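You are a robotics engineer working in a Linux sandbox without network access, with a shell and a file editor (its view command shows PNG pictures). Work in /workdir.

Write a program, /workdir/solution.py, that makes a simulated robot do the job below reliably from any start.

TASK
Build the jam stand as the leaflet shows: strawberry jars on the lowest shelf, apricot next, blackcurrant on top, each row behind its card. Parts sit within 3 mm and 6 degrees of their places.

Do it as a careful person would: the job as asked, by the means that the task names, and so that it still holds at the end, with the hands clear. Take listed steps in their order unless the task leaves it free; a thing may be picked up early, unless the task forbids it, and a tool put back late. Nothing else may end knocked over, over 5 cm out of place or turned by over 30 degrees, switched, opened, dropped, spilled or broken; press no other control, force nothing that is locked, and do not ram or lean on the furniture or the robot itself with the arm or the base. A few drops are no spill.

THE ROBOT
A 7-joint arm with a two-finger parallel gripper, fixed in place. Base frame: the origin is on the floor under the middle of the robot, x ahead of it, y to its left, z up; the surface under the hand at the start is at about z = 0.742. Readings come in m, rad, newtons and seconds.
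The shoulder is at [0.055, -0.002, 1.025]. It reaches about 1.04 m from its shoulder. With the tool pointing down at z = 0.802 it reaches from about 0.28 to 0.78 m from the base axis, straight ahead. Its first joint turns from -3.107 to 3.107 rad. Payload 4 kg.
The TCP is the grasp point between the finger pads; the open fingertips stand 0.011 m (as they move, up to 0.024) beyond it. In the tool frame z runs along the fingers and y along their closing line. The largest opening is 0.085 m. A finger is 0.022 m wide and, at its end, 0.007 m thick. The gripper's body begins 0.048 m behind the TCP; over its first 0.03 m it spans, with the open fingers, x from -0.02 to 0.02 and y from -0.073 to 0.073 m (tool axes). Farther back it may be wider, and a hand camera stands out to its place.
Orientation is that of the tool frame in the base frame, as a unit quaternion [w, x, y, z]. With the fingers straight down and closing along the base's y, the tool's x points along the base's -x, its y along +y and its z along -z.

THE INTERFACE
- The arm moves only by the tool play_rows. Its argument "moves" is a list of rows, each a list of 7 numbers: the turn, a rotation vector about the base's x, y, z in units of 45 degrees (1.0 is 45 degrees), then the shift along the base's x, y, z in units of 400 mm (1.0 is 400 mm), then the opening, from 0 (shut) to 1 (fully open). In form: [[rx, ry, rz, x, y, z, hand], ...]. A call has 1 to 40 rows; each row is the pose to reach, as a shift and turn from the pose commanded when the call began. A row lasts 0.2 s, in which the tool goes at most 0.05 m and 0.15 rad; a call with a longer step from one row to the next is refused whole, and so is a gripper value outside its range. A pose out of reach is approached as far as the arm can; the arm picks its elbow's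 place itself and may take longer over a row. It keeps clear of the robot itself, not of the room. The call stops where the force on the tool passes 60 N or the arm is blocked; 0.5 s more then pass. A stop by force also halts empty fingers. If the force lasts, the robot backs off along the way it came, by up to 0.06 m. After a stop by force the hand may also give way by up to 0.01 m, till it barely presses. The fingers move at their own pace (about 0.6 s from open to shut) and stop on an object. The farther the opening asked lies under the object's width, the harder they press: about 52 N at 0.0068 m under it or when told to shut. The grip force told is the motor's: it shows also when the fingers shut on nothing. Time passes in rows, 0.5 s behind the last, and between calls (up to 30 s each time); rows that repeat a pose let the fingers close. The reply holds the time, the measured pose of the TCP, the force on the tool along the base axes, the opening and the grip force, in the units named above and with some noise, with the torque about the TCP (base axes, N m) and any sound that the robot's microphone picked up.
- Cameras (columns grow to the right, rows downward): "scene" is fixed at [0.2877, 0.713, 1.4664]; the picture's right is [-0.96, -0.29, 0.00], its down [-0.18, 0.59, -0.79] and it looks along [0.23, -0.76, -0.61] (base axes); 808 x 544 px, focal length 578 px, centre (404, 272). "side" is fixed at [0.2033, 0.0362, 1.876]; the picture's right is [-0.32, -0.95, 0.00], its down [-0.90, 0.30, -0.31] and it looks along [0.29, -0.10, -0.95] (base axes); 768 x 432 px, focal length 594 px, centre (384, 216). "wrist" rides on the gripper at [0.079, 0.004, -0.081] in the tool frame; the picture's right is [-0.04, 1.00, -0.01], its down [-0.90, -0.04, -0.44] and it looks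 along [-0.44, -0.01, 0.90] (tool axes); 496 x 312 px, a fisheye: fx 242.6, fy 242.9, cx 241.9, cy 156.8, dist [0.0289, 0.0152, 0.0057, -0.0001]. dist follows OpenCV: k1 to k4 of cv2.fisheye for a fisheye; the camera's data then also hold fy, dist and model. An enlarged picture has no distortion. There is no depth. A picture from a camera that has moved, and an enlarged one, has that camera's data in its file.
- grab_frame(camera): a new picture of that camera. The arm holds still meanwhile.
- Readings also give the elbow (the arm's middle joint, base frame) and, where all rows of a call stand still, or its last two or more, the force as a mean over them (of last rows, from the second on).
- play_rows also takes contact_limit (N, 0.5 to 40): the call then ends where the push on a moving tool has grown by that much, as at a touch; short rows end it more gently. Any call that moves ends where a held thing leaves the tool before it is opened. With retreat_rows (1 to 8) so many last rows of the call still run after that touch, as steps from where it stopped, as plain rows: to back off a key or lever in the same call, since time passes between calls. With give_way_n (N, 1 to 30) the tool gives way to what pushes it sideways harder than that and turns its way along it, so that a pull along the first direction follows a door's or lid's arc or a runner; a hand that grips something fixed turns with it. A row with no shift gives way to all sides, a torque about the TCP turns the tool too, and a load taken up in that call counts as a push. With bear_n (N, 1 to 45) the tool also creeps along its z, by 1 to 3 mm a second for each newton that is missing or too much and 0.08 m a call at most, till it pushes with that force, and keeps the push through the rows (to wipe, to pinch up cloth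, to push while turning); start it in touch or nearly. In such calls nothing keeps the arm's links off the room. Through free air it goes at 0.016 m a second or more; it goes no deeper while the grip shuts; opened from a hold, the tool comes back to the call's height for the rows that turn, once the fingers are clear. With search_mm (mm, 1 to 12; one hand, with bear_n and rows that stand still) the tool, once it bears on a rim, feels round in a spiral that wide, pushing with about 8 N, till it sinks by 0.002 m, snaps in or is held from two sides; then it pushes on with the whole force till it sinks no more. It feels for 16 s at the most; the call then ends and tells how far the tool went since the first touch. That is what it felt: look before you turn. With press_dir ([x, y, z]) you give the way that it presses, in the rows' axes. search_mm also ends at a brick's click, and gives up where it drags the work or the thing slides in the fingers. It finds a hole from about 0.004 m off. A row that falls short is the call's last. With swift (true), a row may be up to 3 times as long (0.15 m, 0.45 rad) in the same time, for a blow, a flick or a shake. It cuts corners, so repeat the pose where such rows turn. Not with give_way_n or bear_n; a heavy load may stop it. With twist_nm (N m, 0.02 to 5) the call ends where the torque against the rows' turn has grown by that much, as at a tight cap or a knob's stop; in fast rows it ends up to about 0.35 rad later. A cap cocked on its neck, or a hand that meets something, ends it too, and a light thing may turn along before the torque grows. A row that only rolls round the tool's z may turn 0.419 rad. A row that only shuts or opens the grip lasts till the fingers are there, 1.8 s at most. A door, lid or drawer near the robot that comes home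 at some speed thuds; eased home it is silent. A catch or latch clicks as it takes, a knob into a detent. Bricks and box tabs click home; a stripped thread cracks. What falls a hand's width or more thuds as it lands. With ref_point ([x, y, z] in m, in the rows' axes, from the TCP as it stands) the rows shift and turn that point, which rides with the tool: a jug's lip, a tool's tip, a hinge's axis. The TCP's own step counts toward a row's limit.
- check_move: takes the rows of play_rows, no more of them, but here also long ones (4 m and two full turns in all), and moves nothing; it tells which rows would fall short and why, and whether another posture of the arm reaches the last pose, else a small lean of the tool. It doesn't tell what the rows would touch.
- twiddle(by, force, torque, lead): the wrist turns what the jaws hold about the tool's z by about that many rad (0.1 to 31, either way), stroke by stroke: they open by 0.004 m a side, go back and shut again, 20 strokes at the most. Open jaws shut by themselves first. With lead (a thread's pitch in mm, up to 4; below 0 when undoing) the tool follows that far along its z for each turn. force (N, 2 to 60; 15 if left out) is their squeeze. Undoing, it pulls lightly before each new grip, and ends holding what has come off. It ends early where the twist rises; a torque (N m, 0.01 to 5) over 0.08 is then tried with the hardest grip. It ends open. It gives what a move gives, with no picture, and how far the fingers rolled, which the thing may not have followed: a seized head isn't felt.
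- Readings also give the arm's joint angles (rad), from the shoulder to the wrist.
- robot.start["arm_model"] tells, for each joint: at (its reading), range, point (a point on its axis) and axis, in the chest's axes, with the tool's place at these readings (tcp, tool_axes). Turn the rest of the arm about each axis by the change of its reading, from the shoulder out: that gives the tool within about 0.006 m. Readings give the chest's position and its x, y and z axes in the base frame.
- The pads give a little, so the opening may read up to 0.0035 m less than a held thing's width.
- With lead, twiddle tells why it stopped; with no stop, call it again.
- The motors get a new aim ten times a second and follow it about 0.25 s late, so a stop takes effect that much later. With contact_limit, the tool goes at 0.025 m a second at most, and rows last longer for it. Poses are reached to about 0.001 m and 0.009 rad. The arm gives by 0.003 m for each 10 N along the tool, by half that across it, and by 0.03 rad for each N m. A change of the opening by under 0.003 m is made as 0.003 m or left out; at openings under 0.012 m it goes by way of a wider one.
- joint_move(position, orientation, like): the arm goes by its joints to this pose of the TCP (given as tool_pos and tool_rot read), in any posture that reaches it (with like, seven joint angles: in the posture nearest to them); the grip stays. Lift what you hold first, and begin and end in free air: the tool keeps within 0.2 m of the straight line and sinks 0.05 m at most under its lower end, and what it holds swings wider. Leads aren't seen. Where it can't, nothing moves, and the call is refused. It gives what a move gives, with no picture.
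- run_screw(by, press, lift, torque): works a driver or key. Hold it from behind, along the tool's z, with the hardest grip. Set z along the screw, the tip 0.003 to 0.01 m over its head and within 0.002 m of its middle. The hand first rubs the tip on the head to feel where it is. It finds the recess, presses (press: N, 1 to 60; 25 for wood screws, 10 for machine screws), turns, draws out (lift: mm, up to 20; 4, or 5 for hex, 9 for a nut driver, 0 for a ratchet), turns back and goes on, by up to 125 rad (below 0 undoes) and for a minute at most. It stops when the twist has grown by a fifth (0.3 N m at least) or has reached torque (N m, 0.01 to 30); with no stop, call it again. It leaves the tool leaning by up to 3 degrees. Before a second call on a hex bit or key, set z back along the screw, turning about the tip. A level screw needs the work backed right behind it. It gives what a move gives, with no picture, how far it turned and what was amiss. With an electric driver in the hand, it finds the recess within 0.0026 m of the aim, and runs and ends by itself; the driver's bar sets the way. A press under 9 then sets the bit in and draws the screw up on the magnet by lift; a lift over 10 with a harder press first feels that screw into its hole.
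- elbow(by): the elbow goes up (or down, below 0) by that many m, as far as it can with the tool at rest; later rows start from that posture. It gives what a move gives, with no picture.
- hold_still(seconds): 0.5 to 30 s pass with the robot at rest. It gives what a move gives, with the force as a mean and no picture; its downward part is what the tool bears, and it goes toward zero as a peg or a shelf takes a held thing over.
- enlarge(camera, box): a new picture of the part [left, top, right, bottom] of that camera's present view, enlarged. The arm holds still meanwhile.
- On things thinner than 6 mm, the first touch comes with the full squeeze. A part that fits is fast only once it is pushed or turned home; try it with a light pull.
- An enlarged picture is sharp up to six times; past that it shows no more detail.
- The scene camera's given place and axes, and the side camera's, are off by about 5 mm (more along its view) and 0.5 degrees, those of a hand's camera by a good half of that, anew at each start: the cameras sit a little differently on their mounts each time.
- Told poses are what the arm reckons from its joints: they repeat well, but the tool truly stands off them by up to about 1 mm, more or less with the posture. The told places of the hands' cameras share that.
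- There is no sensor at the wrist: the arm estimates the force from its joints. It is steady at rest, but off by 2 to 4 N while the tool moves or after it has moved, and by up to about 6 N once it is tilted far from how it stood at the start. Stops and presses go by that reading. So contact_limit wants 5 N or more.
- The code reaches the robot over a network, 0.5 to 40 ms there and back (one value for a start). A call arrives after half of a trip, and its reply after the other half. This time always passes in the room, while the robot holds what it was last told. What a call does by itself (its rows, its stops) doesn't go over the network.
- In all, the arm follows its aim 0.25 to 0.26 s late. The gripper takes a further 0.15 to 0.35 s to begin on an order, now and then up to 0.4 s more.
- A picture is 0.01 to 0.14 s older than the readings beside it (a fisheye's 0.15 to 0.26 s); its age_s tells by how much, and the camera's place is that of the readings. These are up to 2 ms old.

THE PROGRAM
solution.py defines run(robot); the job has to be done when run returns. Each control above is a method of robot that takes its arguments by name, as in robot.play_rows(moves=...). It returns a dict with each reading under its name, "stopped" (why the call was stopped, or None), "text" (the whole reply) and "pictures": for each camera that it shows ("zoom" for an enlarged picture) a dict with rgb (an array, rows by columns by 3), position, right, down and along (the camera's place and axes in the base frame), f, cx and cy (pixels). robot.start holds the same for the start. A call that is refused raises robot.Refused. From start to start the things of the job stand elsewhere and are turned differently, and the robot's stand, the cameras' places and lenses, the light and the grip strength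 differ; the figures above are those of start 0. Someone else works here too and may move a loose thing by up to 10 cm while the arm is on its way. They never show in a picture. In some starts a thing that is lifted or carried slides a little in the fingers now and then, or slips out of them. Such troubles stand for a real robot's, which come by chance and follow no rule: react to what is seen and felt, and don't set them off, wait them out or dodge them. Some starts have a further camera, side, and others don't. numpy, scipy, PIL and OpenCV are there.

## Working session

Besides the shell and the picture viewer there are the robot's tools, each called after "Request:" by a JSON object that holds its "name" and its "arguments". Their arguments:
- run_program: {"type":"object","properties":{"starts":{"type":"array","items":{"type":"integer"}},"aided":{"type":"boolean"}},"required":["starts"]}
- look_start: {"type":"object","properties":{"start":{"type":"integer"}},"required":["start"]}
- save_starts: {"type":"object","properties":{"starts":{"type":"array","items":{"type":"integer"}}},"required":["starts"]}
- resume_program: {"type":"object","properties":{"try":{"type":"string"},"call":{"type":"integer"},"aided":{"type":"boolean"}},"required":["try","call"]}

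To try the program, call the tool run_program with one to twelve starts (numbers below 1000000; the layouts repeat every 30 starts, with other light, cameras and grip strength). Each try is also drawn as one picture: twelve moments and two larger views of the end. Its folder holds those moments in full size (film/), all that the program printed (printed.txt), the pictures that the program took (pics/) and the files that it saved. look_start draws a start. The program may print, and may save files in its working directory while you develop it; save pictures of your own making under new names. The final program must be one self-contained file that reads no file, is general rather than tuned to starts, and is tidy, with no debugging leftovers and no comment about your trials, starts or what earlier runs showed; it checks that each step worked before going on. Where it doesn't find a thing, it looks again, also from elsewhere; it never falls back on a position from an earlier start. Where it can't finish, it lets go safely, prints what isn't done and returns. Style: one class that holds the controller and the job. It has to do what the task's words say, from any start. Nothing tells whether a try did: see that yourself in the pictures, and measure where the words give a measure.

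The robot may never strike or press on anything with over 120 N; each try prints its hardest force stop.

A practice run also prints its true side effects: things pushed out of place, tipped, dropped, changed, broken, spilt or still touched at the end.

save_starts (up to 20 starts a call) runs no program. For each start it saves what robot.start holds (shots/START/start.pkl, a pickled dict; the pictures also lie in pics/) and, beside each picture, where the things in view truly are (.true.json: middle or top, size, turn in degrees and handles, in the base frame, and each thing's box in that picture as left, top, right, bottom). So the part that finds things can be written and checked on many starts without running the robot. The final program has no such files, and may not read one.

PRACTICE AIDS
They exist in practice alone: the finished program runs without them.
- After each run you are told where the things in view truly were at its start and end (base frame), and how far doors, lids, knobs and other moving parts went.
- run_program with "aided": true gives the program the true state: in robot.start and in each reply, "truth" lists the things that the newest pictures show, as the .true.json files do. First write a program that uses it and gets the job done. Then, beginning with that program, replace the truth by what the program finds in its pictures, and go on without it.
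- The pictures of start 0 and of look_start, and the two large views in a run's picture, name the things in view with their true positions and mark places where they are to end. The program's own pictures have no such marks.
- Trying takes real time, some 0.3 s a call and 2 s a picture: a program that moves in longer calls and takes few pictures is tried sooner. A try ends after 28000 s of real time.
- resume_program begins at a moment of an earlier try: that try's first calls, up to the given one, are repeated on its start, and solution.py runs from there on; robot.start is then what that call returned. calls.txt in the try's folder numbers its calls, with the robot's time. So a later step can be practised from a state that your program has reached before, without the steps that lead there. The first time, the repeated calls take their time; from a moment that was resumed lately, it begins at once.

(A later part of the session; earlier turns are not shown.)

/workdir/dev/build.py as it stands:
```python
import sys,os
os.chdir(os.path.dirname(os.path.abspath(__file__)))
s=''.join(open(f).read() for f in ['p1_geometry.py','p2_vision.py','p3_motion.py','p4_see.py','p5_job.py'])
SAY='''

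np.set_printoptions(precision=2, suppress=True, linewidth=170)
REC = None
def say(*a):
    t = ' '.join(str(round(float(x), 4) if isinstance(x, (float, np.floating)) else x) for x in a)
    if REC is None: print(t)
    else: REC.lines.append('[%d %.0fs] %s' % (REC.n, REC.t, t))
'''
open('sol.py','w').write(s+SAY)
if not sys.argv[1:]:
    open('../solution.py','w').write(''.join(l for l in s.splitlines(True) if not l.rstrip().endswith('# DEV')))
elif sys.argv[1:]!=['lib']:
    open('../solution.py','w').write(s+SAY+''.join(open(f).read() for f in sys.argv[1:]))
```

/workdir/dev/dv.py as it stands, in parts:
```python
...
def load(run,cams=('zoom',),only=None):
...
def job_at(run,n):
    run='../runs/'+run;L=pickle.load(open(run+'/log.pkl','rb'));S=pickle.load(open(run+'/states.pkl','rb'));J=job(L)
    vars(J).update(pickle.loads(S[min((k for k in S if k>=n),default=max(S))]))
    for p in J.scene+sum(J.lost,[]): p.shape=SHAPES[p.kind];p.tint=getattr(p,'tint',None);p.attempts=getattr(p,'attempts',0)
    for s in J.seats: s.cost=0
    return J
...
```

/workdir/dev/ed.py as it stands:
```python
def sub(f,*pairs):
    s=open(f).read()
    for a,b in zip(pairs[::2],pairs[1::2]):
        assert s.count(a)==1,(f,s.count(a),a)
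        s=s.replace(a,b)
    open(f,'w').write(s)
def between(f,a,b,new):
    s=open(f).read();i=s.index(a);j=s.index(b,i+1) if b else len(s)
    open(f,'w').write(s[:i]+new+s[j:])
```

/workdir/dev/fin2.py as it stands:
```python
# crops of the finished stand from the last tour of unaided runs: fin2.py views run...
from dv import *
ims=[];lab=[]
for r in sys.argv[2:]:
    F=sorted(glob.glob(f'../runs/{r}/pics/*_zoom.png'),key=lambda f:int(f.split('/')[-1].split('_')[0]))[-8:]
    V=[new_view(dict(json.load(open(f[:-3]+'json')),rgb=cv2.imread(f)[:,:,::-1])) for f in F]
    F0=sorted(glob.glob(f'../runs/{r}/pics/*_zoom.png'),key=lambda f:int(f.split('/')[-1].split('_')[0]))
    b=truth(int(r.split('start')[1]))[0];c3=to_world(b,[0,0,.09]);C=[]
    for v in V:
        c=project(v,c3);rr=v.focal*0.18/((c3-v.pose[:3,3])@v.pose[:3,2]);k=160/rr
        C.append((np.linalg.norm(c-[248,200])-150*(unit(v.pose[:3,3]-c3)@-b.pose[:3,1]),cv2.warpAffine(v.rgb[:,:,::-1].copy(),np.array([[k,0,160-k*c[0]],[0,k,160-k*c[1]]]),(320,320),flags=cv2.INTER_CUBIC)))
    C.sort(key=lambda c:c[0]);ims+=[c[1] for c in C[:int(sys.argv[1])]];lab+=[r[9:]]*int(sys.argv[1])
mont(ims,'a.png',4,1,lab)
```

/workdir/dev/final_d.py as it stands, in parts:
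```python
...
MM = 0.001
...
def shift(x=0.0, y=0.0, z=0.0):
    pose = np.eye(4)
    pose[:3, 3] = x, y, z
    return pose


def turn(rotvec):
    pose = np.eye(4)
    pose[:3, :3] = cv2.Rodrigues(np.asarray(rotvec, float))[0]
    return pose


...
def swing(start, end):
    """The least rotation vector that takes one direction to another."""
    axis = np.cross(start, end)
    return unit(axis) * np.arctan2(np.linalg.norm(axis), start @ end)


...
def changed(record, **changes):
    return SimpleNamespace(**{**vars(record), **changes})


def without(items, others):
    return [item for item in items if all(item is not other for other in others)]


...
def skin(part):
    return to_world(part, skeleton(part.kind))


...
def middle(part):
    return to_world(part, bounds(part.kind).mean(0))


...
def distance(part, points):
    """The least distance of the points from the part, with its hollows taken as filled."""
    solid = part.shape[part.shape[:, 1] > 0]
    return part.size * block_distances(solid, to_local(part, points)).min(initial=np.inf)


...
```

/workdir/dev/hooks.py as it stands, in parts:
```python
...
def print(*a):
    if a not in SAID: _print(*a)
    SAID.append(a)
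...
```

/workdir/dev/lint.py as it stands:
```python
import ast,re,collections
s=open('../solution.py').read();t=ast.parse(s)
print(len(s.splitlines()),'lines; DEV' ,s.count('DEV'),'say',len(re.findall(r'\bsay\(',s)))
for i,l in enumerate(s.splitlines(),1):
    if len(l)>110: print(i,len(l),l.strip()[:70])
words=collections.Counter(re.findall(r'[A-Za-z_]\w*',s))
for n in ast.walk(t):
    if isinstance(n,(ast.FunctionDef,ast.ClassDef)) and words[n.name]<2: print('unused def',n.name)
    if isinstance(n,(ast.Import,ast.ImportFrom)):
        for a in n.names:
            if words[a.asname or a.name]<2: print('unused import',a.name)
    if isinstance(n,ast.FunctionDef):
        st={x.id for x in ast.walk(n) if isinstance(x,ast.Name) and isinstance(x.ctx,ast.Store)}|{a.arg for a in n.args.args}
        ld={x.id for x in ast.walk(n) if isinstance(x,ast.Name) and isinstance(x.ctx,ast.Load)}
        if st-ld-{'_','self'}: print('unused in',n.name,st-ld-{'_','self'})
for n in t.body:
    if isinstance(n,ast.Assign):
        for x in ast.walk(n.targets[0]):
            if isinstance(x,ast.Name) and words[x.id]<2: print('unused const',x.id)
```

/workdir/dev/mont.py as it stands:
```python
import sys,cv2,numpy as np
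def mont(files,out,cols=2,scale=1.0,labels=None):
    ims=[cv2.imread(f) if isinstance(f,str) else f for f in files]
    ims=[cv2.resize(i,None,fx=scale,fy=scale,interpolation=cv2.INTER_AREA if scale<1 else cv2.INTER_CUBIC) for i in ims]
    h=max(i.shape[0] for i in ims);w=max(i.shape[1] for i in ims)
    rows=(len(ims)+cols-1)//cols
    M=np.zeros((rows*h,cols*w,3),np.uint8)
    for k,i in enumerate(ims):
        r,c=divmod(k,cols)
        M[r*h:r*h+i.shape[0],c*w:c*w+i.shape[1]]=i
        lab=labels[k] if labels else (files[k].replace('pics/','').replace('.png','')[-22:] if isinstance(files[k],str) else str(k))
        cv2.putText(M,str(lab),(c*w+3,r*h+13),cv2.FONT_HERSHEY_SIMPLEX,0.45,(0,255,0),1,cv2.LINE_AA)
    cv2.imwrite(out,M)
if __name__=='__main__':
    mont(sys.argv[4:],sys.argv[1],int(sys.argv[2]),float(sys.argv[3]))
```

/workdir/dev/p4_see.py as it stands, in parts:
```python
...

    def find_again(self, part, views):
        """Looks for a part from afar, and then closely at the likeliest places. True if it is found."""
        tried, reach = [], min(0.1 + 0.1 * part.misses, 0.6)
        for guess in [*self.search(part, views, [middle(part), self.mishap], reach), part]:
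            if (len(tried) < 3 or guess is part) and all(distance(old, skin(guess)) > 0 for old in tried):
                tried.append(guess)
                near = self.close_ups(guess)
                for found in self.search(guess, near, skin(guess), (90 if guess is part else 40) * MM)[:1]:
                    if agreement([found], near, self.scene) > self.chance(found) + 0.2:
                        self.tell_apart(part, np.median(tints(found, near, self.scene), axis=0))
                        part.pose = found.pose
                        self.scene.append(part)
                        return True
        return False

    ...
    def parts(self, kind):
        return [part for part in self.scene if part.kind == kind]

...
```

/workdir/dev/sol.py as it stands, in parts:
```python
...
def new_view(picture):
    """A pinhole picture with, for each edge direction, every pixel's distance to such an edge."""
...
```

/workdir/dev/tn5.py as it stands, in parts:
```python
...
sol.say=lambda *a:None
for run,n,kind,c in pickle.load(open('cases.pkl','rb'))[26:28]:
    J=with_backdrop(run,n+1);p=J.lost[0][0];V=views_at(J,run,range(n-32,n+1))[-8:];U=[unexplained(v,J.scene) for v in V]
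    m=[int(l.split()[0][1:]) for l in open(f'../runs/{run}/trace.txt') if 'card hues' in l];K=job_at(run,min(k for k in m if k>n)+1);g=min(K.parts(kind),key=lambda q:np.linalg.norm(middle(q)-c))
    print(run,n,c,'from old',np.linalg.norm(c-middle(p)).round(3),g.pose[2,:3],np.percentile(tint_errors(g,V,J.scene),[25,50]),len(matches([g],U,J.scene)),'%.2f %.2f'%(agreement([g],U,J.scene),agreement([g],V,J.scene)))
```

```bash
cd /workdir/dev; awk '{n=substr($1,2)+0} (n>=112&&n<=198)||(n>=339&&n<=361)' ../runs/035_start43/trace.txt | grep -E "table|closed|gauge|poke|TROUBLE|stop| cost" | sed 's/stopped in row//; s/: the force on the tool changed by as much//' | tr -s ' ' | cut -c1-100 | head -40
```

```text
[112 782s] card strawberry [0. 0. 1.] cost 40.24 [ 0. 0. 21.57] pitch 54
[121 827s] stop 10 [ 0.57 -0.25 11.53 5.24 -9.46 3.75]
[121 827s] table 0.6384
[124 830s] closed 51.2 52.3 [-0.17 0.3 0.14 -1.18 2.1 -2.25]
[128 837s] gauge 0.06 0.06 [ 0. 0. -0. -0. -0. 0.]
[131 842s] stop 9 a [ 0.07 -0.45 5.91 4.85 -4.57 -1.54]
[131 842s] poke (0.0, 0.0) err [-0.44 0.26 -3.95 -5.99 3.02 -1.33]
[136 847s] TROUBLE the card does not sit right
[170 916s] card strawberry [0. 0. 1.] cost 41.27 [ 0. 0. 21.57] pitch 53
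[177 961s] stop 12 [ 0.38 0.45 9.59 3.71 -3.47 2.78]
[177 961s] table -0.7338
[180 964s] closed 51.2 52.3 [-0.38 0.3 0.38 0.51 -5.42 1.97]
[184 970s] gauge 0.05 0.05 [-0. 0. -0. -0. -0. 0.]
[187 976s] stop 9 a [ 0.12 -0.43 3.09 2.12 -6.07 1.69]
[187 976s] poke (0.0, 0.0) err [-0.59 0.27 -6.83 -3.68 5.22 1.82]
[193 983s] TROUBLE the card does not sit right
[339 1317s] card strawberry [0. 0. 1.] cost 40.25 [ 0. 0. 21.57] pitch 50
[346 1361s] stop 11 [ 0.5 0.14 10.2 -1.06 -0.78 -4.01]
[346 1361s] table -0.4471
[349 1364s] closed 52.5 52.3 [-0.11 0.09 0.15 5.24 -1.77 4.63]
[353 1370s] gauge 0.86 0.86 [ 0. 0. -0. 0. -0. 0.]
[356 1375s] stop 6 a [ 0.16 0.35 11.28 0.86 -6.81 1.2 ]
[356 1375s] poke (0.0, 0.0) err [-0.15 -0.46 1.34 -2.7 6.29 1.3 ]
[361 1380s] card strawberry seat cost 3.52 [29.08 0. 28.14] pitch 1
```

```bash
cd /workdir/dev; export OMP_NUM_THREADS=1 OPENBLAS_NUM_THREADS=1; python3 - <<'E'
from ed import *
sub('p4_see.py','''    def find_again(self, part, views):''','''    def at_rest(self, part):
        """The part's pose, laid flat on the table if it has nothing to lean on."""
        if any(distance(other, skin(part)) < 5 * MM for other in self.scene):
            return part.pose
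        up = max(np.r_[part.pose[:3, :3].T, -part.pose[:3, :3].T], key=lambda axis: axis[2])
        pose = shift(*middle(part)) @ turn(swing(up, Z)) @ shift(*-middle(part)) @ part.pose
        return shift(z=self.table - skin(changed(part, pose=pose))[:, 2].min()) @ pose

    def find_again(self, part, views):''','part.pose = found.pose','part.pose = self.at_rest(found)')
E
python3 build.py; python3 lint.py; cp ../solution.py final_d.py
python3 - <<'E'
from dv import *
for run,n,kind,c in pickle.load(open('cases.pkl','rb'))[:8]+[('035_start43',0,'card',np.array([.345,-.352,.74]))]:
    m=[int(l.split()[0][1:]) for l in open(f'../runs/{run}/trace.txt') if 'card hues' in l];K=job_at(run,min(k for k in m if k>(n or 160))+1);g=min(K.parts(kind),key=lambda q:np.linalg.norm(middle(q)-c));K.scene=without(K.scene,[g])
    h=changed(g,pose=K.at_rest(g));print(kind,g.pose[2,:3],h.pose[2,:3],((middle(h)-middle(g))*1000).round(1))
E
```

```text
1588 lines; DEV 0 say 0
unused def __init__
side [-0.997 -0.077 -0.009] [-0.997 -0.077 -0.009] [0. 0. 0.]
post [ 0.989  0.    -0.147] [ 0.989  0.    -0.147] [0. 0. 0.]
jar [0. 0. 1.] [0. 0. 1.] [0. 0. 0.]
jar [ 0. -0.  1.] [ 0. -0.  1.] [ 0.  0. -0.]
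shelf [ 0. -0.  1.] [ 0. -0.  1.] [0. 0. 0.]
post [ 1. -0.  0.] [ 1. -0.  0.] [0. 0. 0.]
shelf [ 0. -0.  1.] [ 0. -0.  1.] [0. 0. 0.]
card [0.048 0.75  0.66 ] [0.048 0.75  0.66 ] [0. 0. 0.]
card [-0.033  0.993  0.118] [-0.  1.  0.] [ 0.  -0.  -2.7]
```

Request:
{"name": "run_program", "arguments": {"starts": [122,123,124,125,126,127,128,129,130,131]}}

```text
start 122: the program ran to its end; ended at 749 s after 468 calls; force stops 0; side effects: none; picture: runs/036_start122/film.png
truly, at the start (base frame, m): jam stand base middle [0.501, -0.14, 0.754], turned 159.0 degrees; stepped side middle [0.245, -0.113, 0.789], turned 170.0 degrees; sign post middle [0.53, -0.343, 0.832], turned -14.0 degrees; stepped side middle [0.317, -0.102, 0.789], turned 161.0 degrees; sign post middle [0.535, -0.396, 0.832], turned -39.0 degrees; jar shelf middle [0.351, 0.242, 0.745], turned -98.0 degrees; flavour card middle [0.522, -0.525, 0.764], turned 95.0 degrees; strawberry jam jar middle [0.376, -0.506, 0.758], turned -91.0 degrees; strawberry jam jar middle [0.308, -0.435, 0.758], turned -82.0 degrees; strawberry jam jar middle [0.354, -0.359, 0.758], turned -158.0 degrees; jar shelf middle [0.418, 0.16, 0.745], turned -99.0 degrees; flavour card middle [0.516, -0.457, 0.764], turned 95.0 degrees; apricot jam jar middle [0.225, -0.394, 0.758], turned -64.0 degrees; apricot jam jar middle [0.25, -0.259, 0.758], turned -111.0 degrees; apricot jam jar middle [0.314, -0.285, 0.758], turned -83.0 degrees; jar shelf middle [0.539, 0.135, 0.745], turned -116.0 degrees
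truly, at the end (base frame, m): jam stand base middle [0.501, -0.14, 0.754], turned 159.0 degrees; stepped side middle [0.404, -0.094, 0.798], turned 159.0 degrees; sign post middle [0.533, -0.263, 0.835], turned -10.0 degrees; stepped side middle [0.606, -0.171, 0.798], turned 159.0 degrees; sign post middle [0.396, -0.21, 0.835], turned -34.0 degrees; jar shelf middle [0.505, -0.132, 0.814], turned 159.0 degrees; flavour card middle [0.536, -0.05, 0.796], turned -21.0 degrees; strawberry jam jar middle [0.464, -0.056, 0.804], turned -39.0 degrees; strawberry jam jar middle [0.525, -0.079, 0.804], turned -30.0 degrees; strawberry jam jar middle [0.587, -0.102, 0.804], turned -120.0 degrees; jar shelf middle [0.483, -0.192, 0.844], turned 159.0 degrees; flavour card middle [0.514, -0.11, 0.826], turned 159.0 degrees; apricot jam jar middle [0.503, -0.139, 0.833], turned -6.0 degrees; apricot jam jar middle [0.442, -0.115, 0.833], turned -71.0 degrees; apricot jam jar middle [0.564, -0.161, 0.833], turned -38.0 degrees; jar shelf middle [0.527, -0.073, 0.785], turned 159.0 degrees
The jam stand is built.

start 123: the program ran to its end; ended at 751 s after 480 calls; force stops 0; side effects: none; picture: runs/036_start123/film.png
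truly, at the start (base frame, m): jam stand base middle [0.497, 0.185, 0.756], turned -57.0 degrees; stepped side middle [0.316, 0.083, 0.792], turned -148.0 degrees; sign post middle [0.717, 0.074, 0.835], turned -163.0 degrees; stepped side middle [0.361, 0.112, 0.792], turned -143.0 degrees; sign post middle [0.748, 0.031, 0.835], turned 165.0 degrees; jar shelf middle [0.2, 0.296, 0.746], turned -60.0 degrees; flavour card middle [0.823, -0.033, 0.766], turned -54.0 degrees; strawberry jam jar middle [0.547, -0.097, 0.76], turned -60.0 degrees; strawberry jam jar middle [0.705, -0.095, 0.76], turned -10.0 degrees; strawberry jam jar middle [0.633, -0.049, 0.76], turned -70.0 degrees; jar shelf middle [0.252, 0.382, 0.746], turned -54.0 degrees; flavour card middle [0.805, -0.089, 0.766], turned -54.0 degrees; apricot jam jar middle [0.458, -0.076, 0.76], turned -39.0 degrees; apricot jam jar middle [0.665, -0.222, 0.76], turned -48.0 degrees; apricot jam jar middle [0.571, -0.196, 0.76], turned 157.0 degrees; jar shelf middle [0.346, 0.438, 0.746], turned -45.0 degrees
truly, at the end (base frame, m): jam stand base middle [0.497, 0.185, 0.756], turned -57.0 degrees; stepped side middle [0.549, 0.088, 0.8], turned -57.0 degrees; sign post middle [0.545, 0.305, 0.839], turned -107.0 degrees; stepped side middle [0.43, 0.274, 0.8], turned -57.0 degrees; sign post middle [0.627, 0.179, 0.839], turned 176.0 degrees; jar shelf middle [0.543, 0.215, 0.847], turned -57.0 degrees; flavour card middle [0.415, 0.133, 0.799], turned -57.0 degrees; strawberry jam jar middle [0.475, 0.093, 0.806], turned -32.0 degrees; strawberry jam jar middle [0.403, 0.205, 0.806], turned 23.0 degrees; strawberry jam jar middle [0.439, 0.15, 0.806], turned -51.0 degrees; jar shelf middle [0.49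, 0.18, 0.817], turned -58.0 degrees; flavour card middle [0.469, 0.167, 0.829], turned -58.0 degrees; apricot jam jar middle [0.53, 0.128, 0.836], turned 1.0 degrees; apricot jam jar middle [0.494, 0.183, 0.836], turned -11.0 degrees; apricot jam jar middle [0.459, 0.24, 0.836], turned -153.0 degrees; jar shelf middle [0.435, 0.146, 0.787], turned -57.0 degrees
The jam stand is built.

start 124: the program ran to its end; ended at 2033 s after 997 calls; force stops 0; side effects: js post0 on the floor; picture: runs/036_start124/film.png
truly, at the start (base frame, m): jam stand base middle [0.52, 0.514, 0.752], turned -104.0 degrees; stepped side middle [0.311, 0.328, 0.788], turned -141.0 degrees; sign post middle [0.617, 0.344, 0.831], turned 137.0 degrees; stepped side middle [0.293, 0.237, 0.788], turned -135.0 degrees; sign post middle [0.662, 0.315, 0.831], turned -156.0 degrees; jar shelf middle [0.021, 0.421, 0.742], turned -40.0 degrees; flavour card middle [0.701, 0.262, 0.762], turned 147.0 degrees; strawberry jam jar middle [0.46, 0.156, 0.756], turned -24.0 degrees; strawberry jam jar middle [0.585, 0.001, 0.756], turned -16.0 degrees; strawberry jam jar middle [0.613, 0.228, 0.756], turned -34.0 degrees; jar shelf middle [0.096, 0.488, 0.742], turned -41.0 degrees; flavour card middle [0.756, 0.283, 0.762], turned 147.0 degrees; apricot jam jar middle [0.408, 0.116, 0.756], turned -47.0 degrees; apricot jam jar middle [0.481, 0.086, 0.756], turned -56.0 degrees; apricot jam jar middle [0.639, 0.066, 0.756], turned -33.0 degrees; jar shelf middle [0.251, 0.501, 0.742], turned 144.0 degrees
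truly, at the end (base frame, m): jam stand base middle [0.521, 0.514, 0.752], turned -105.0 degrees; stepped side middle [0.541, 0.623, 0.796], turned -105.0 degrees; sign post middle [1.133, 0.046, 0.001], turned 32.0 degrees; stepped side middle [0.485, 0.408, 0.796], turned -105.0 degrees; sign post middle [0.991, 0.267, 0.741], turned -48.0 degrees; jar shelf middle [0.45, 0.532, 0.783], turned -105.0 degrees; flavour card middle [0.427, 0.537, 0.795], turned -105.0 degrees; strawberry jam jar middle [0.439, 0.466, 0.802], turned -19.0 degrees; strawberry jam jar middle [0.456, 0.531, 0.802], turned 39.0 degrees; strawberry jam jar middle [0.472, 0.595, 0.802], turned 11.0 degrees; jar shelf middle [0.512, 0.516, 0.813], turned -105.0 degrees; flavour card middle [0.489, 0.521, 0.825], turned -105.0 degrees; apricot jam jar middle [0.501, 0.45, 0.833], turned -17.0 degrees; apricot jam jar middle [0.518, 0.514, 0.833], turned -20.0 degrees; apricot jam jar middle [0.534, 0.578, 0.833], turned 12.0 degrees; jar shelf middle [0.574, 0.5, 0.843], turned -105.0 degrees
Looking again: the card is not in the hand as it should be.
Looking again: the post is no longer where it was.
Looking again: the post is no longer where it was.
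Looking again: the post is no longer where it was.
Looking again: the post does not sit right.
Looking again: a post was not found.
Looking again: a post was not found.
Looking again: a post was not found.
Looking again: a post was not found.
Looking again: the post is no longer where it was.
Looking again: the post is no longer where it was.
Looking again: the post is no longer where it was.
Looking again: the post is no longer where it was.
Looking again: the post does not sit right.
Not done: post, post, sign

start 125: the program ran to its end; ended at 846 s after 511 calls; force stops 0; side effects: none; picture: runs/036_start125/film.png
truly, at the start (base frame, m): jam stand base middle [0.376, 0.415, 0.758], turned 78.0 degrees; stepped side middle [0.209, 0.242, 0.79], turned -124.0 degrees; sign post middle [0.562, 0.355, 0.83], turned -95.0 degrees; stepped side middle [0.326, 0.246, 0.79], turned -112.0 degrees; sign post middle [0.608, 0.341, 0.83], turned -50.0 degrees; jar shelf middle [0.031, 0.41, 0.749], turned -31.0 degrees; flavour card middle [0.655, 0.305, 0.766], turned 164.0 degrees; strawberry jam jar middle [0.388, 0.116, 0.762], turned -26.0 degrees; strawberry jam jar middle [0.642, 0.145, 0.762], turned -21.0 degrees; strawberry jam jar middle [0.471, 0.192, 0.762], turned -43.0 degrees; jar shelf middle [0.068, 0.489, 0.749], turned -31.0 degrees; flavour card middle [0.715, 0.288, 0.766], turned 164.0 degrees; apricot jam jar middle [0.591, 0.204, 0.762], turned -43.0 degrees; apricot jam jar middle [0.485, 0.094, 0.762], turned -68.0 degrees; apricot jam jar middle [0.503, 0.285, 0.762], turned -8.0 degrees; jar shelf middle [0.124, 0.556, 0.749], turned -24.0 degrees
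truly, at the end (base frame, m): jam stand base middle [0.376, 0.415, 0.758], turned 78.0 degrees; stepped side middle [0.405, 0.512, 0.798], turned 78.0 degrees; sign post middle [0.269, 0.369, 0.832], turned -76.0 degrees; stepped side middle [0.363, 0.316, 0.798], turned 78.0 degrees; sign post middle [0.297, 0.502, 0.832], turned -16.0 degrees; jar shelf middle [0.326, 0.427, 0.84], turned 78.0 degrees; flavour card middle [0.462, 0.397, 0.797], turned -102.0 degrees; strawberry jam jar middle [0.448, 0.462, 0.803], turned 5.0 degrees; strawberry jam jar middle [0.424, 0.344, 0.803], turned -46.0 degrees; strawberry jam jar middle [0.436, 0.403, 0.803], turned -22.0 degrees; jar shelf middle [0.384, 0.413, 0.813], turned 78.0 degrees; flavour card middle [0.405, 0.408, 0.824], turned 78.0 degrees; apricot jam jar middle [0.379, 0.415, 0.831], turned -12.0 degrees; apricot jam jar middle [0.366, 0.356, 0.831], turned -23.0 degrees; apricot jam jar middle [0.391, 0.473, 0.831], turned 11.0 degrees; jar shelf middle [0.441, 0.402, 0.786], turned 78.0 degrees
Looking again: the sign is no longer where it was.
The jam stand is built.

start 126: the program ran to its end; ended at 966 s after 569 calls; force stops 0; side effects: none; picture: runs/036_start126/film.png
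truly, at the start (base frame, m): jam stand base middle [0.423, 0.58, 0.759], turned 78.0 degrees; stepped side middle [0.251, 0.267, 0.791], turned -130.0 degrees; sign post middle [0.565, 0.499, 0.83], turned -116.0 degrees; stepped side middle [0.304, 0.353, 0.791], turned -157.0 degrees; sign post middle [0.6, 0.466, 0.83], turned 12.0 degrees; jar shelf middle [0.054, 0.42, 0.75], turned -25.0 degrees; flavour card middle [0.677, 0.423, 0.767], turned -43.0 degrees; strawberry jam jar middle [0.617, 0.317, 0.763], turned -44.0 degrees; strawberry jam jar middle [0.463, 0.177, 0.763], turned -2.0 degrees; strawberry jam jar middle [0.515, 0.215, 0.763], turned -26.0 degrees; jar shelf middle [0.057, 0.516, 0.75], turned -27.0 degrees; flavour card middle [0.626, 0.413, 0.767], turned -43.0 degrees; apricot jam jar middle [0.369, 0.204, 0.763], turned -17.0 degrees; apricot jam jar middle [0.445, 0.331, 0.763], turned -34.0 degrees; apricot jam jar middle [0.583, 0.199, 0.763], turned -6.0 degrees; jar shelf middle [0.086, 0.602, 0.75], turned -20.0 degrees
truly, at the end (base frame, m): jam stand base middle [0.423, 0.58, 0.759], turned 78.0 degrees; stepped side middle [0.453, 0.676, 0.798], turned 78.0 degrees; sign post middle [0.346, 0.666, 0.833], turned -70.0 degrees; stepped side middle [0.409, 0.483, 0.798], turned 78.0 degrees; sign post middle [0.317, 0.535, 0.833], turned 123.0 degrees; jar shelf middle [0.376, 0.592, 0.84], turned 77.0 degrees; flavour card middle [0.509, 0.563, 0.797], turned -103.0 degrees; strawberry jam jar middle [0.481, 0.568, 0.804], turned -29.0 degrees; strawberry jam jar middle [0.469, 0.511, 0.804], turned 92.0 degrees; strawberry jam jar middle [0.494, 0.626, 0.804], turned 8.0 degrees; jar shelf middle [0.431, 0.58, 0.814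], turned 77.0 degrees; flavour card middle [0.453, 0.575, 0.824], turned -103.0 degrees; apricot jam jar middle [0.426, 0.581, 0.831], turned 0.0 degrees; apricot jam jar middle [0.439, 0.639, 0.831], turned -29.0 degrees; apricot jam jar middle [0.413, 0.523, 0.831], turned 27.0 degrees; jar shelf middle [0.487, 0.567, 0.787], turned 77.0 degrees
Looking again: the post is not in the hand as it should be.
Looking again: the post is no longer where it was.
The jam stand is built.

start 127: the program ran to its end; ended at 933 s after 572 calls; force stops 0; side effects: none; picture: runs/036_start127/film.png
truly, at the start (base frame, m): jam stand base middle [0.52, 0.025, 0.76], turned -78.0 degrees; stepped side middle [0.319, 0.073, 0.791], turned -177.0 degrees; sign post middle [0.72, -0.212, 0.829], turned -40.0 degrees; stepped side middle [0.369, -0.002, 0.791], turned 175.0 degrees; sign post middle [0.68, -0.237, 0.829], turned 4.0 degrees; jar shelf middle [0.327, 0.31, 0.751], turned -90.0 degrees; flavour card middle [0.624, -0.247, 0.768], turned -148.0 degrees; strawberry jam jar middle [0.375, -0.255, 0.763], turned -46.0 degrees; strawberry jam jar middle [0.455, -0.275, 0.763], turned -89.0 degrees; strawberry jam jar middle [0.507, -0.346, 0.763], turned -94.0 degrees; jar shelf middle [0.45, 0.303, 0.751], turned -87.0 degrees; flavour card middle [0.62, -0.298, 0.768], turned 32.0 degrees; apricot jam jar middle [0.302, -0.257, 0.763], turned 118.0 degrees; apricot jam jar middle [0.311, -0.129, 0.763], turned -145.0 degrees; apricot jam jar middle [0.298, -0.059, 0.763], turned -53.0 degrees; jar shelf middle [0.565, 0.285, 0.751], turned -108.0 degrees
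truly, at the end (base frame, m): jam stand base middle [0.519, 0.026, 0.76], turned -79.0 degrees; stepped side middle [0.531, -0.07, 0.798], turned -79.0 degrees; sign post middle [0.622, -0.02, 0.832], turned -34.0 degrees; stepped side middle [0.493, 0.119, 0.798], turned -79.0 degrees; sign post middle [0.596, 0.108, 0.832], turned 29.0 degrees; jar shelf middle [0.568, 0.036, 0.839], turned -79.0 degrees; flavour card middle [0.436, 0.01, 0.797], turned -79.0 degrees; strawberry jam jar middle [0.461, 0.015, 0.804], turned -4.0 degrees; strawberry jam jar middle [0.45, 0.073, 0.804], turned -48.0 degrees; strawberry jam jar middle [0.473, -0.042, 0.804], turned -55.0 degrees; jar shelf middle [0.457, 0.014, 0.787], turned -79.0 degrees; flavour card middle [0.492, 0.02, 0.823], turned 101.0 degrees; apricot jam jar middle [0.518, 0.025, 0.83], turned 169.0 degrees; apricot jam jar middle [0.507, 0.083, 0.83], turned -113.0 degrees; apricot jam jar middle [0.53, -0.031, 0.83], turned -42.0 degrees; jar shelf middle [0.513, 0.024, 0.813], turned -79.0 degrees
Looking again: the sign is not in the hand as it should be.
Looking again: the arm could not get through.
The jam stand is built.

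start 128: the program ran to its end; ended at 1610 s after 870 calls; force stops 0; side effects: none; picture: runs/036_start128/film.png
truly, at the start (base frame, m): jam stand base middle [0.587, -0.182, 0.746], turned -4.0 degrees; stepped side middle [0.316, -0.075, 0.779], turned 179.0 degrees; sign post middle [0.562, -0.355, 0.82], turned -180.0 degrees; stepped side middle [0.372, -0.127, 0.779], turned 169.0 degrees; sign post middle [0.563, -0.405, 0.82], turned -41.0 degrees; jar shelf middle [0.382, 0.155, 0.737], turned 80.0 degrees; flavour card middle [0.542, -0.526, 0.755], turned 91.0 degrees; strawberry jam jar middle [0.316, -0.344, 0.75], turned -114.0 degrees; strawberry jam jar middle [0.32, -0.461, 0.75], turned -62.0 degrees; strawberry jam jar middle [0.451, -0.392, 0.75], turned -102.0 degrees; jar shelf middle [0.479, 0.174, 0.737], turned -96.0 degrees; flavour card middle [0.585, -0.494, 0.755], turned 91.0 degrees; apricot jam jar middle [0.261, -0.425, 0.75], turned 47.0 degrees; apricot jam jar middle [0.407, -0.301, 0.75], turned -104.0 degrees; apricot jam jar middle [0.272, -0.23, 0.75], turned -116.0 degrees; jar shelf middle [0.561, 0.188, 0.737], turned -92.0 degrees
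truly, at the end (base frame, m): jam stand base middle [0.587, -0.182, 0.746], turned -4.0 degrees; stepped side middle [0.484, -0.182, 0.787], turned -4.0 degrees; sign post middle [0.525, -0.08, 0.823], turned -112.0 degrees; stepped side middle [0.689, -0.198, 0.787], turned -4.0 degrees; sign post middle [0.664, -0.09, 0.823], turned -16.0 degrees; jar shelf middle [0.587, -0.191, 0.803], turned -4.0 degrees; flavour card middle [0.581, -0.272, 0.786], turned -4.0 degrees; strawberry jam jar middle [0.583, -0.244, 0.793], turned -86.0 degrees; strawberry jam jar middle [0.645, -0.248, 0.793], turned -34.0 degrees; strawberry jam jar middle [0.521, -0.239, 0.793], turned -88.0 degrees; jar shelf middle [0.582, -0.25, 0.775], turned -4.0 degrees; flavour card middle [0.586, -0.214, 0.814], turned 176.0 degrees; apricot jam jar middle [0.525, -0.182, 0.821], turned 40.0 degrees; apricot jam jar middle [0.588, -0.185, 0.821], turned -92.0 degrees; apricot jam jar middle [0.65, -0.19, 0.821], turned -106.0 degrees; jar shelf middle [0.591, -0.13, 0.831], turned -4.0 degrees
Looking again: the post did not go into its place.
The jam stand is built.

start 129: the program ran to its end; ended at 1401 s after 753 calls; force stops 0; side effects: none; picture: runs/036_start129/film.png
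truly, at the start (base frame, m): jam stand base middle [0.375, 0.468, 0.753], turned -33.0 degrees; stepped side middle [0.201, 0.286, 0.786], turned -135.0 degrees; sign post middle [0.598, 0.356, 0.828], turned -5.0 degrees; stepped side middle [0.258, 0.332, 0.786], turned -127.0 degrees; sign post middle [0.62, 0.31, 0.828], turned 171.0 degrees; jar shelf middle [0.064, 0.469, 0.743], turned -46.0 degrees; flavour card middle [0.679, 0.238, 0.762], turned -65.0 degrees; strawberry jam jar middle [0.308, 0.209, 0.757], turned 123.0 degrees; strawberry jam jar middle [0.452, 0.188, 0.757], turned -45.0 degrees; strawberry jam jar middle [0.476, 0.268, 0.757], turned -61.0 degrees; jar shelf middle [0.112, 0.569, 0.743], turned -48.0 degrees; flavour card middle [0.624, 0.248, 0.762], turned 115.0 degrees; apricot jam jar middle [0.485, 0.037, 0.757], turned -15.0 degrees; apricot jam jar middle [0.405, 0.231, 0.757], turned -70.0 degrees; apricot jam jar middle [0.553, 0.082, 0.757], turned -15.0 degrees; jar shelf middle [0.158, 0.661, 0.743], turned -44.0 degrees
truly, at the end (base frame, m): jam stand base middle [0.375, 0.469, 0.753], turned -33.0 degrees; stepped side middle [0.284, 0.52, 0.795], turned -33.0 degrees; sign post middle [0.489, 0.513, 0.831], turned 12.0 degrees; stepped side middle [0.459, 0.404, 0.795], turned -33.0 degrees; sign post middle [0.372, 0.592, 0.831], turned -86.0 degrees; jar shelf middle [0.372, 0.462, 0.811], turned -34.0 degrees; flavour card middle [0.326, 0.392, 0.793], turned -33.0 degrees; strawberry jam jar middle [0.395, 0.382, 0.8], turned 142.0 degrees; strawberry jam jar middle [0.289, 0.451, 0.8], turned 3.0 degrees; strawberry jam jar middle [0.342, 0.417, 0.8], turned -92.0 degrees; jar shelf middle [0.339, 0.411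, 0.782], turned -33.0 degrees; flavour card middle [0.359, 0.443, 0.822], turned 147.0 degrees; apricot jam jar middle [0.428, 0.432, 0.829], turned 36.0 degrees; apricot jam jar middle [0.323, 0.501, 0.829], turned -42.0 degrees; apricot jam jar middle [0.375, 0.467, 0.829], turned 32.0 degrees; jar shelf middle [0.405, 0.513, 0.839], turned -33.0 degrees
Looking again: the shelf is not in the hand as it should be.
Looking again: the fingers met something beside the jar.
Looking again: the jar does not sit right.
Looking again: a jar was not found.
Looking again: a jar was not found.
Looking again: a jar was not found.
The jam stand is built.

start 130: the program ran to its end; ended at 864 s after 521 calls; force stops 0; side effects: none; picture: runs/036_start130/film.png
truly, at the start (base frame, m): jam stand base middle [0.636, 0.057, 0.757], turned -166.0 degrees; stepped side middle [0.308, 0.005, 0.792], turned -168.0 degrees; sign post middle [0.603, -0.144, 0.834], turned -90.0 degrees; stepped side middle [0.37, -0.022, 0.792], turned 172.0 degrees; sign post middle [0.623, -0.192, 0.834], turned 121.0 degrees; jar shelf middle [0.256, 0.278, 0.748], turned 101.0 degrees; flavour card middle [0.65, -0.318, 0.766], turned 113.0 degrees; strawberry jam jar middle [0.386, -0.331, 0.761], turned -90.0 degrees; strawberry jam jar middle [0.555, -0.327, 0.761], turned -167.0 degrees; strawberry jam jar middle [0.534, -0.254, 0.761], turned -66.0 degrees; jar shelf middle [0.356, 0.29, 0.748], turned -89.0 degrees; flavour card middle [0.68, -0.269, 0.766], turned 113.0 degrees; apricot jam jar middle [0.457, -0.335, 0.761], turned -82.0 degrees; apricot jam jar middle [0.525, -0.167, 0.761], turned -114.0 degrees; apricot jam jar middle [0.359, -0.158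, 0.761], turned 109.0 degrees; jar shelf middle [0.457, 0.325, 0.748], turned -76.0 degrees
truly, at the end (base frame, m): jam stand base middle [0.636, 0.057, 0.757], turned -166.0 degrees; stepped side middle [0.738, 0.091, 0.8], turned -166.0 degrees; sign post middle [0.731, -0.025, 0.837], turned -84.0 degrees; stepped side middle [0.529, 0.039, 0.8], turned -166.0 degrees; sign post middle [0.589, -0.06, 0.837], turned 128.0 degrees; jar shelf middle [0.634, 0.065, 0.816], turned -166.0 degrees; flavour card middle [0.612, 0.149, 0.799], turned 14.0 degrees; strawberry jam jar middle [0.62, 0.121, 0.806], turned -29.0 degrees; strawberry jam jar middle [0.683, 0.136, 0.806], turned -128.0 degrees; strawberry jam jar middle [0.558, 0.105, 0.806], turned -56.0 degrees; jar shelf middle [0.619, 0.127, 0.787], turned -166.0 degrees; flavour card middle [0.628, 0.088, 0.828], turned 14.0 degrees; apricot jam jar middle [0.636, 0.06, 0.835], turned -25.0 degrees; apricot jam jar middle [0.699, 0.075, 0.835], turned -68.0 degrees; apricot jam jar middle [0.573, 0.044, 0.835], turned 138.0 degrees; jar shelf middle [0.648, 0.004, 0.846], turned -166.0 degrees
Looking again: the jar is no longer where it was.
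The jam stand is built.

start 131: the program ran to its end; ended at 1535 s after 866 calls; force stops 0; side effects: none; picture: runs/036_start131/film.png
truly, at the start (base frame, m): jam stand base middle [0.501, -0.12, 0.76], turned -88.0 degrees; stepped side middle [0.303, -0.119, 0.796], turned 180.0 degrees; sign post middle [0.632, -0.296, 0.84], turned -5.0 degrees; stepped side middle [0.352, -0.12, 0.796], turned 178.0 degrees; sign post middle [0.616, -0.348, 0.84], turned -27.0 degrees; jar shelf middle [0.301, 0.149, 0.75], turned -86.0 degrees; flavour card middle [0.553, -0.466, 0.769], turned 72.0 degrees; strawberry jam jar middle [0.484, -0.32, 0.764], turned -93.0 degrees; strawberry jam jar middle [0.413, -0.298, 0.764], turned -84.0 degrees; strawberry jam jar middle [0.297, -0.355, 0.764], turned -47.0 degrees; jar shelf middle [0.402, 0.179, 0.75], turned -88.0 degrees; flavour card middle [0.609, -0.447, 0.769], turned 72.0 degrees; apricot jam jar middle [0.39, -0.371, 0.764], turned -64.0 degrees; apricot jam jar middle [0.499, -0.443, 0.764], turned -122.0 degrees; apricot jam jar middle [0.413, -0.457, 0.764], turned -55.0 degrees; jar shelf middle [0.485, 0.178, 0.75], turned -87.0 degrees
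truly, at the end (base frame, m): jam stand base middle [0.501, -0.12, 0.76], turned -88.0 degrees; stepped side middle [0.496, -0.231, 0.804], turned -88.0 degrees; sign post middle [0.604, -0.04, 0.843], turned 90.0 degrees; stepped side middle [0.489, -0.008, 0.804], turned -88.0 degrees; sign post middle [0.61, -0.191, 0.843], turned -85.0 degrees; jar shelf middle [0.428, -0.121, 0.791], turned -88.0 degrees; flavour card middle [0.403, -0.122, 0.803], turned 92.0 degrees; strawberry jam jar middle [0.433, -0.053, 0.811], turned -25.0 degrees; strawberry jam jar middle [0.436, -0.188, 0.811], turned -3.0 degrees; strawberry jam jar middle [0.434, -0.121, 0.811], turned -72.0 degrees; jar shelf middle [0.557, -0.118, 0.852], turned -89.0 degrees; flavour card middle [0.468, -0.121, 0.833], turned 92.0 degrees; apricot jam jar middle [0.497, -0.052, 0.841], turned -27.0 degrees; apricot jam jar middle [0.501, -0.187, 0.841], turned -90.0 degrees; apricot jam jar middle [0.499, -0.119, 0.841], turned -25.0 degrees; jar shelf middle [0.493, -0.12, 0.821], turned -88.0 degrees
Looking again: the post did not go into its place.
The jam stand is built.
```

```bash
cd /workdir/dev; export OMP_NUM_THREADS=1 OPENBLAS_NUM_THREADS=1; python3 fin2.py 1 036_start122 036_start123 036_start125 036_start126 036_start127 036_start128 036_start129 036_start130 036_start131
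```

```text
(no output)
```

View /workdir/dev/a.png

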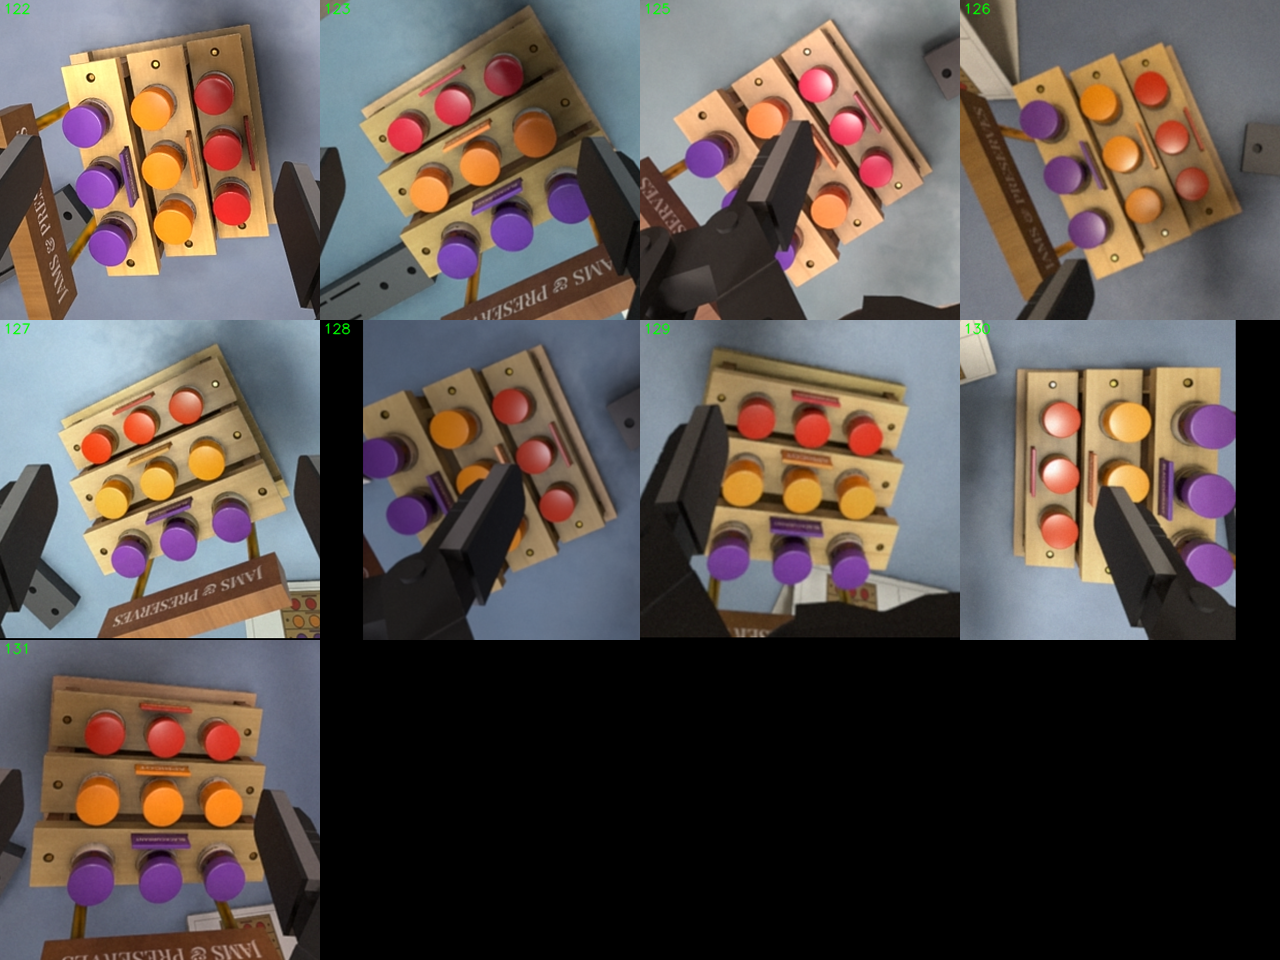

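View /workdir/runs/036_start124/film.png

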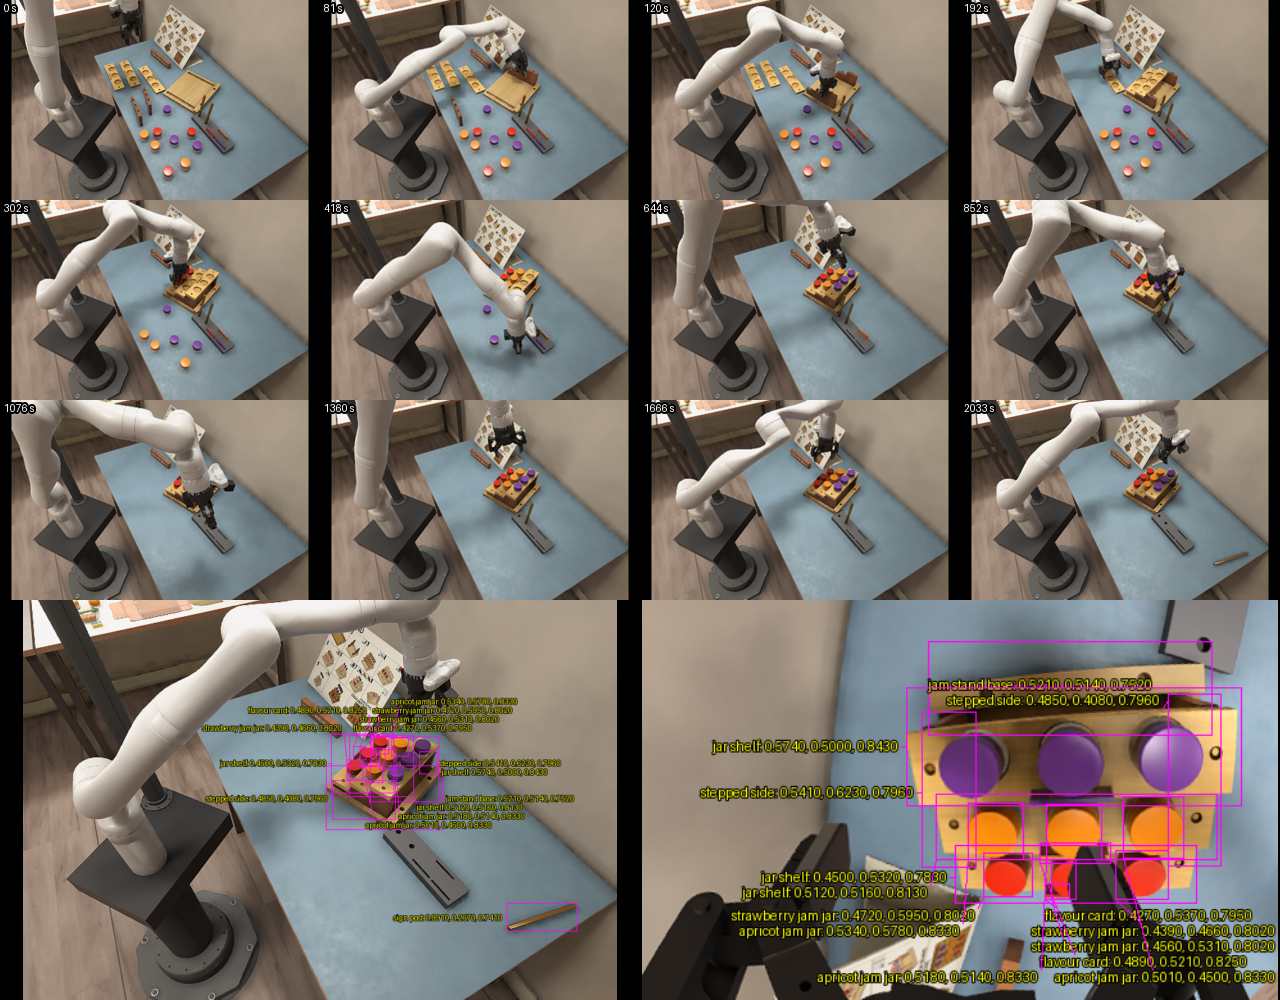

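```bash
cd /workdir/dev; export OMP_NUM_THREADS=1 OPENBLAS_NUM_THREADS=1; cat >> dv.py <<'E'
def pics_of(run):
    F=glob.glob(f'../runs/{run}/pics/*_zoom.png');return dict(sorted((int(f.split('/')[-1].split('_')[0]),f) for f in F))
def pic(f): return dict(json.load(open(f[:-3]+'json')),rgb=cv2.imread(f)[:,:,::-1])
E
python3 - <<'E'
from dv import *
F=pics_of('036_start124');C=[l.split() for l in open('../runs/036_start124/calls.txt')];T={int(c[0]):float(c[1]) for c in C}
ims=[];lab=[]
for n,f in F.items():
    if 790<T.get(n,0)<1130:
        v=new_view(pic(f));t=v.pose[:3,3]
        if np.hypot(*(t[:2]-[.62,.42]))<.19 and t[2]<1.13: ims.append(cv2.resize(v.rgb[:,:,::-1],(256,256)));lab.append('%d %ds'%(n,T[n]))
print(len(ims),v.rgb.shape);mont(ims[-10:],'a.png',5,1,lab[-10:])
print(' '.join(c[0]+c[3][0] for c in C if 1040<float(c[1])<1140))
E
```

```text
9 (496, 496, 3)
591p 592h 593e 594p 595p 596h 597e 598p 599h 600e 601p 602h 603e 604p 605h 606e 607p 608h 609e 610p 611h 612e 613p 614h 615e 616p 617h 618e 619p 620h 621e 622p 623h 624e 625p 626p 627h 628e 629p 630h 631e 632p 633h 634e
```

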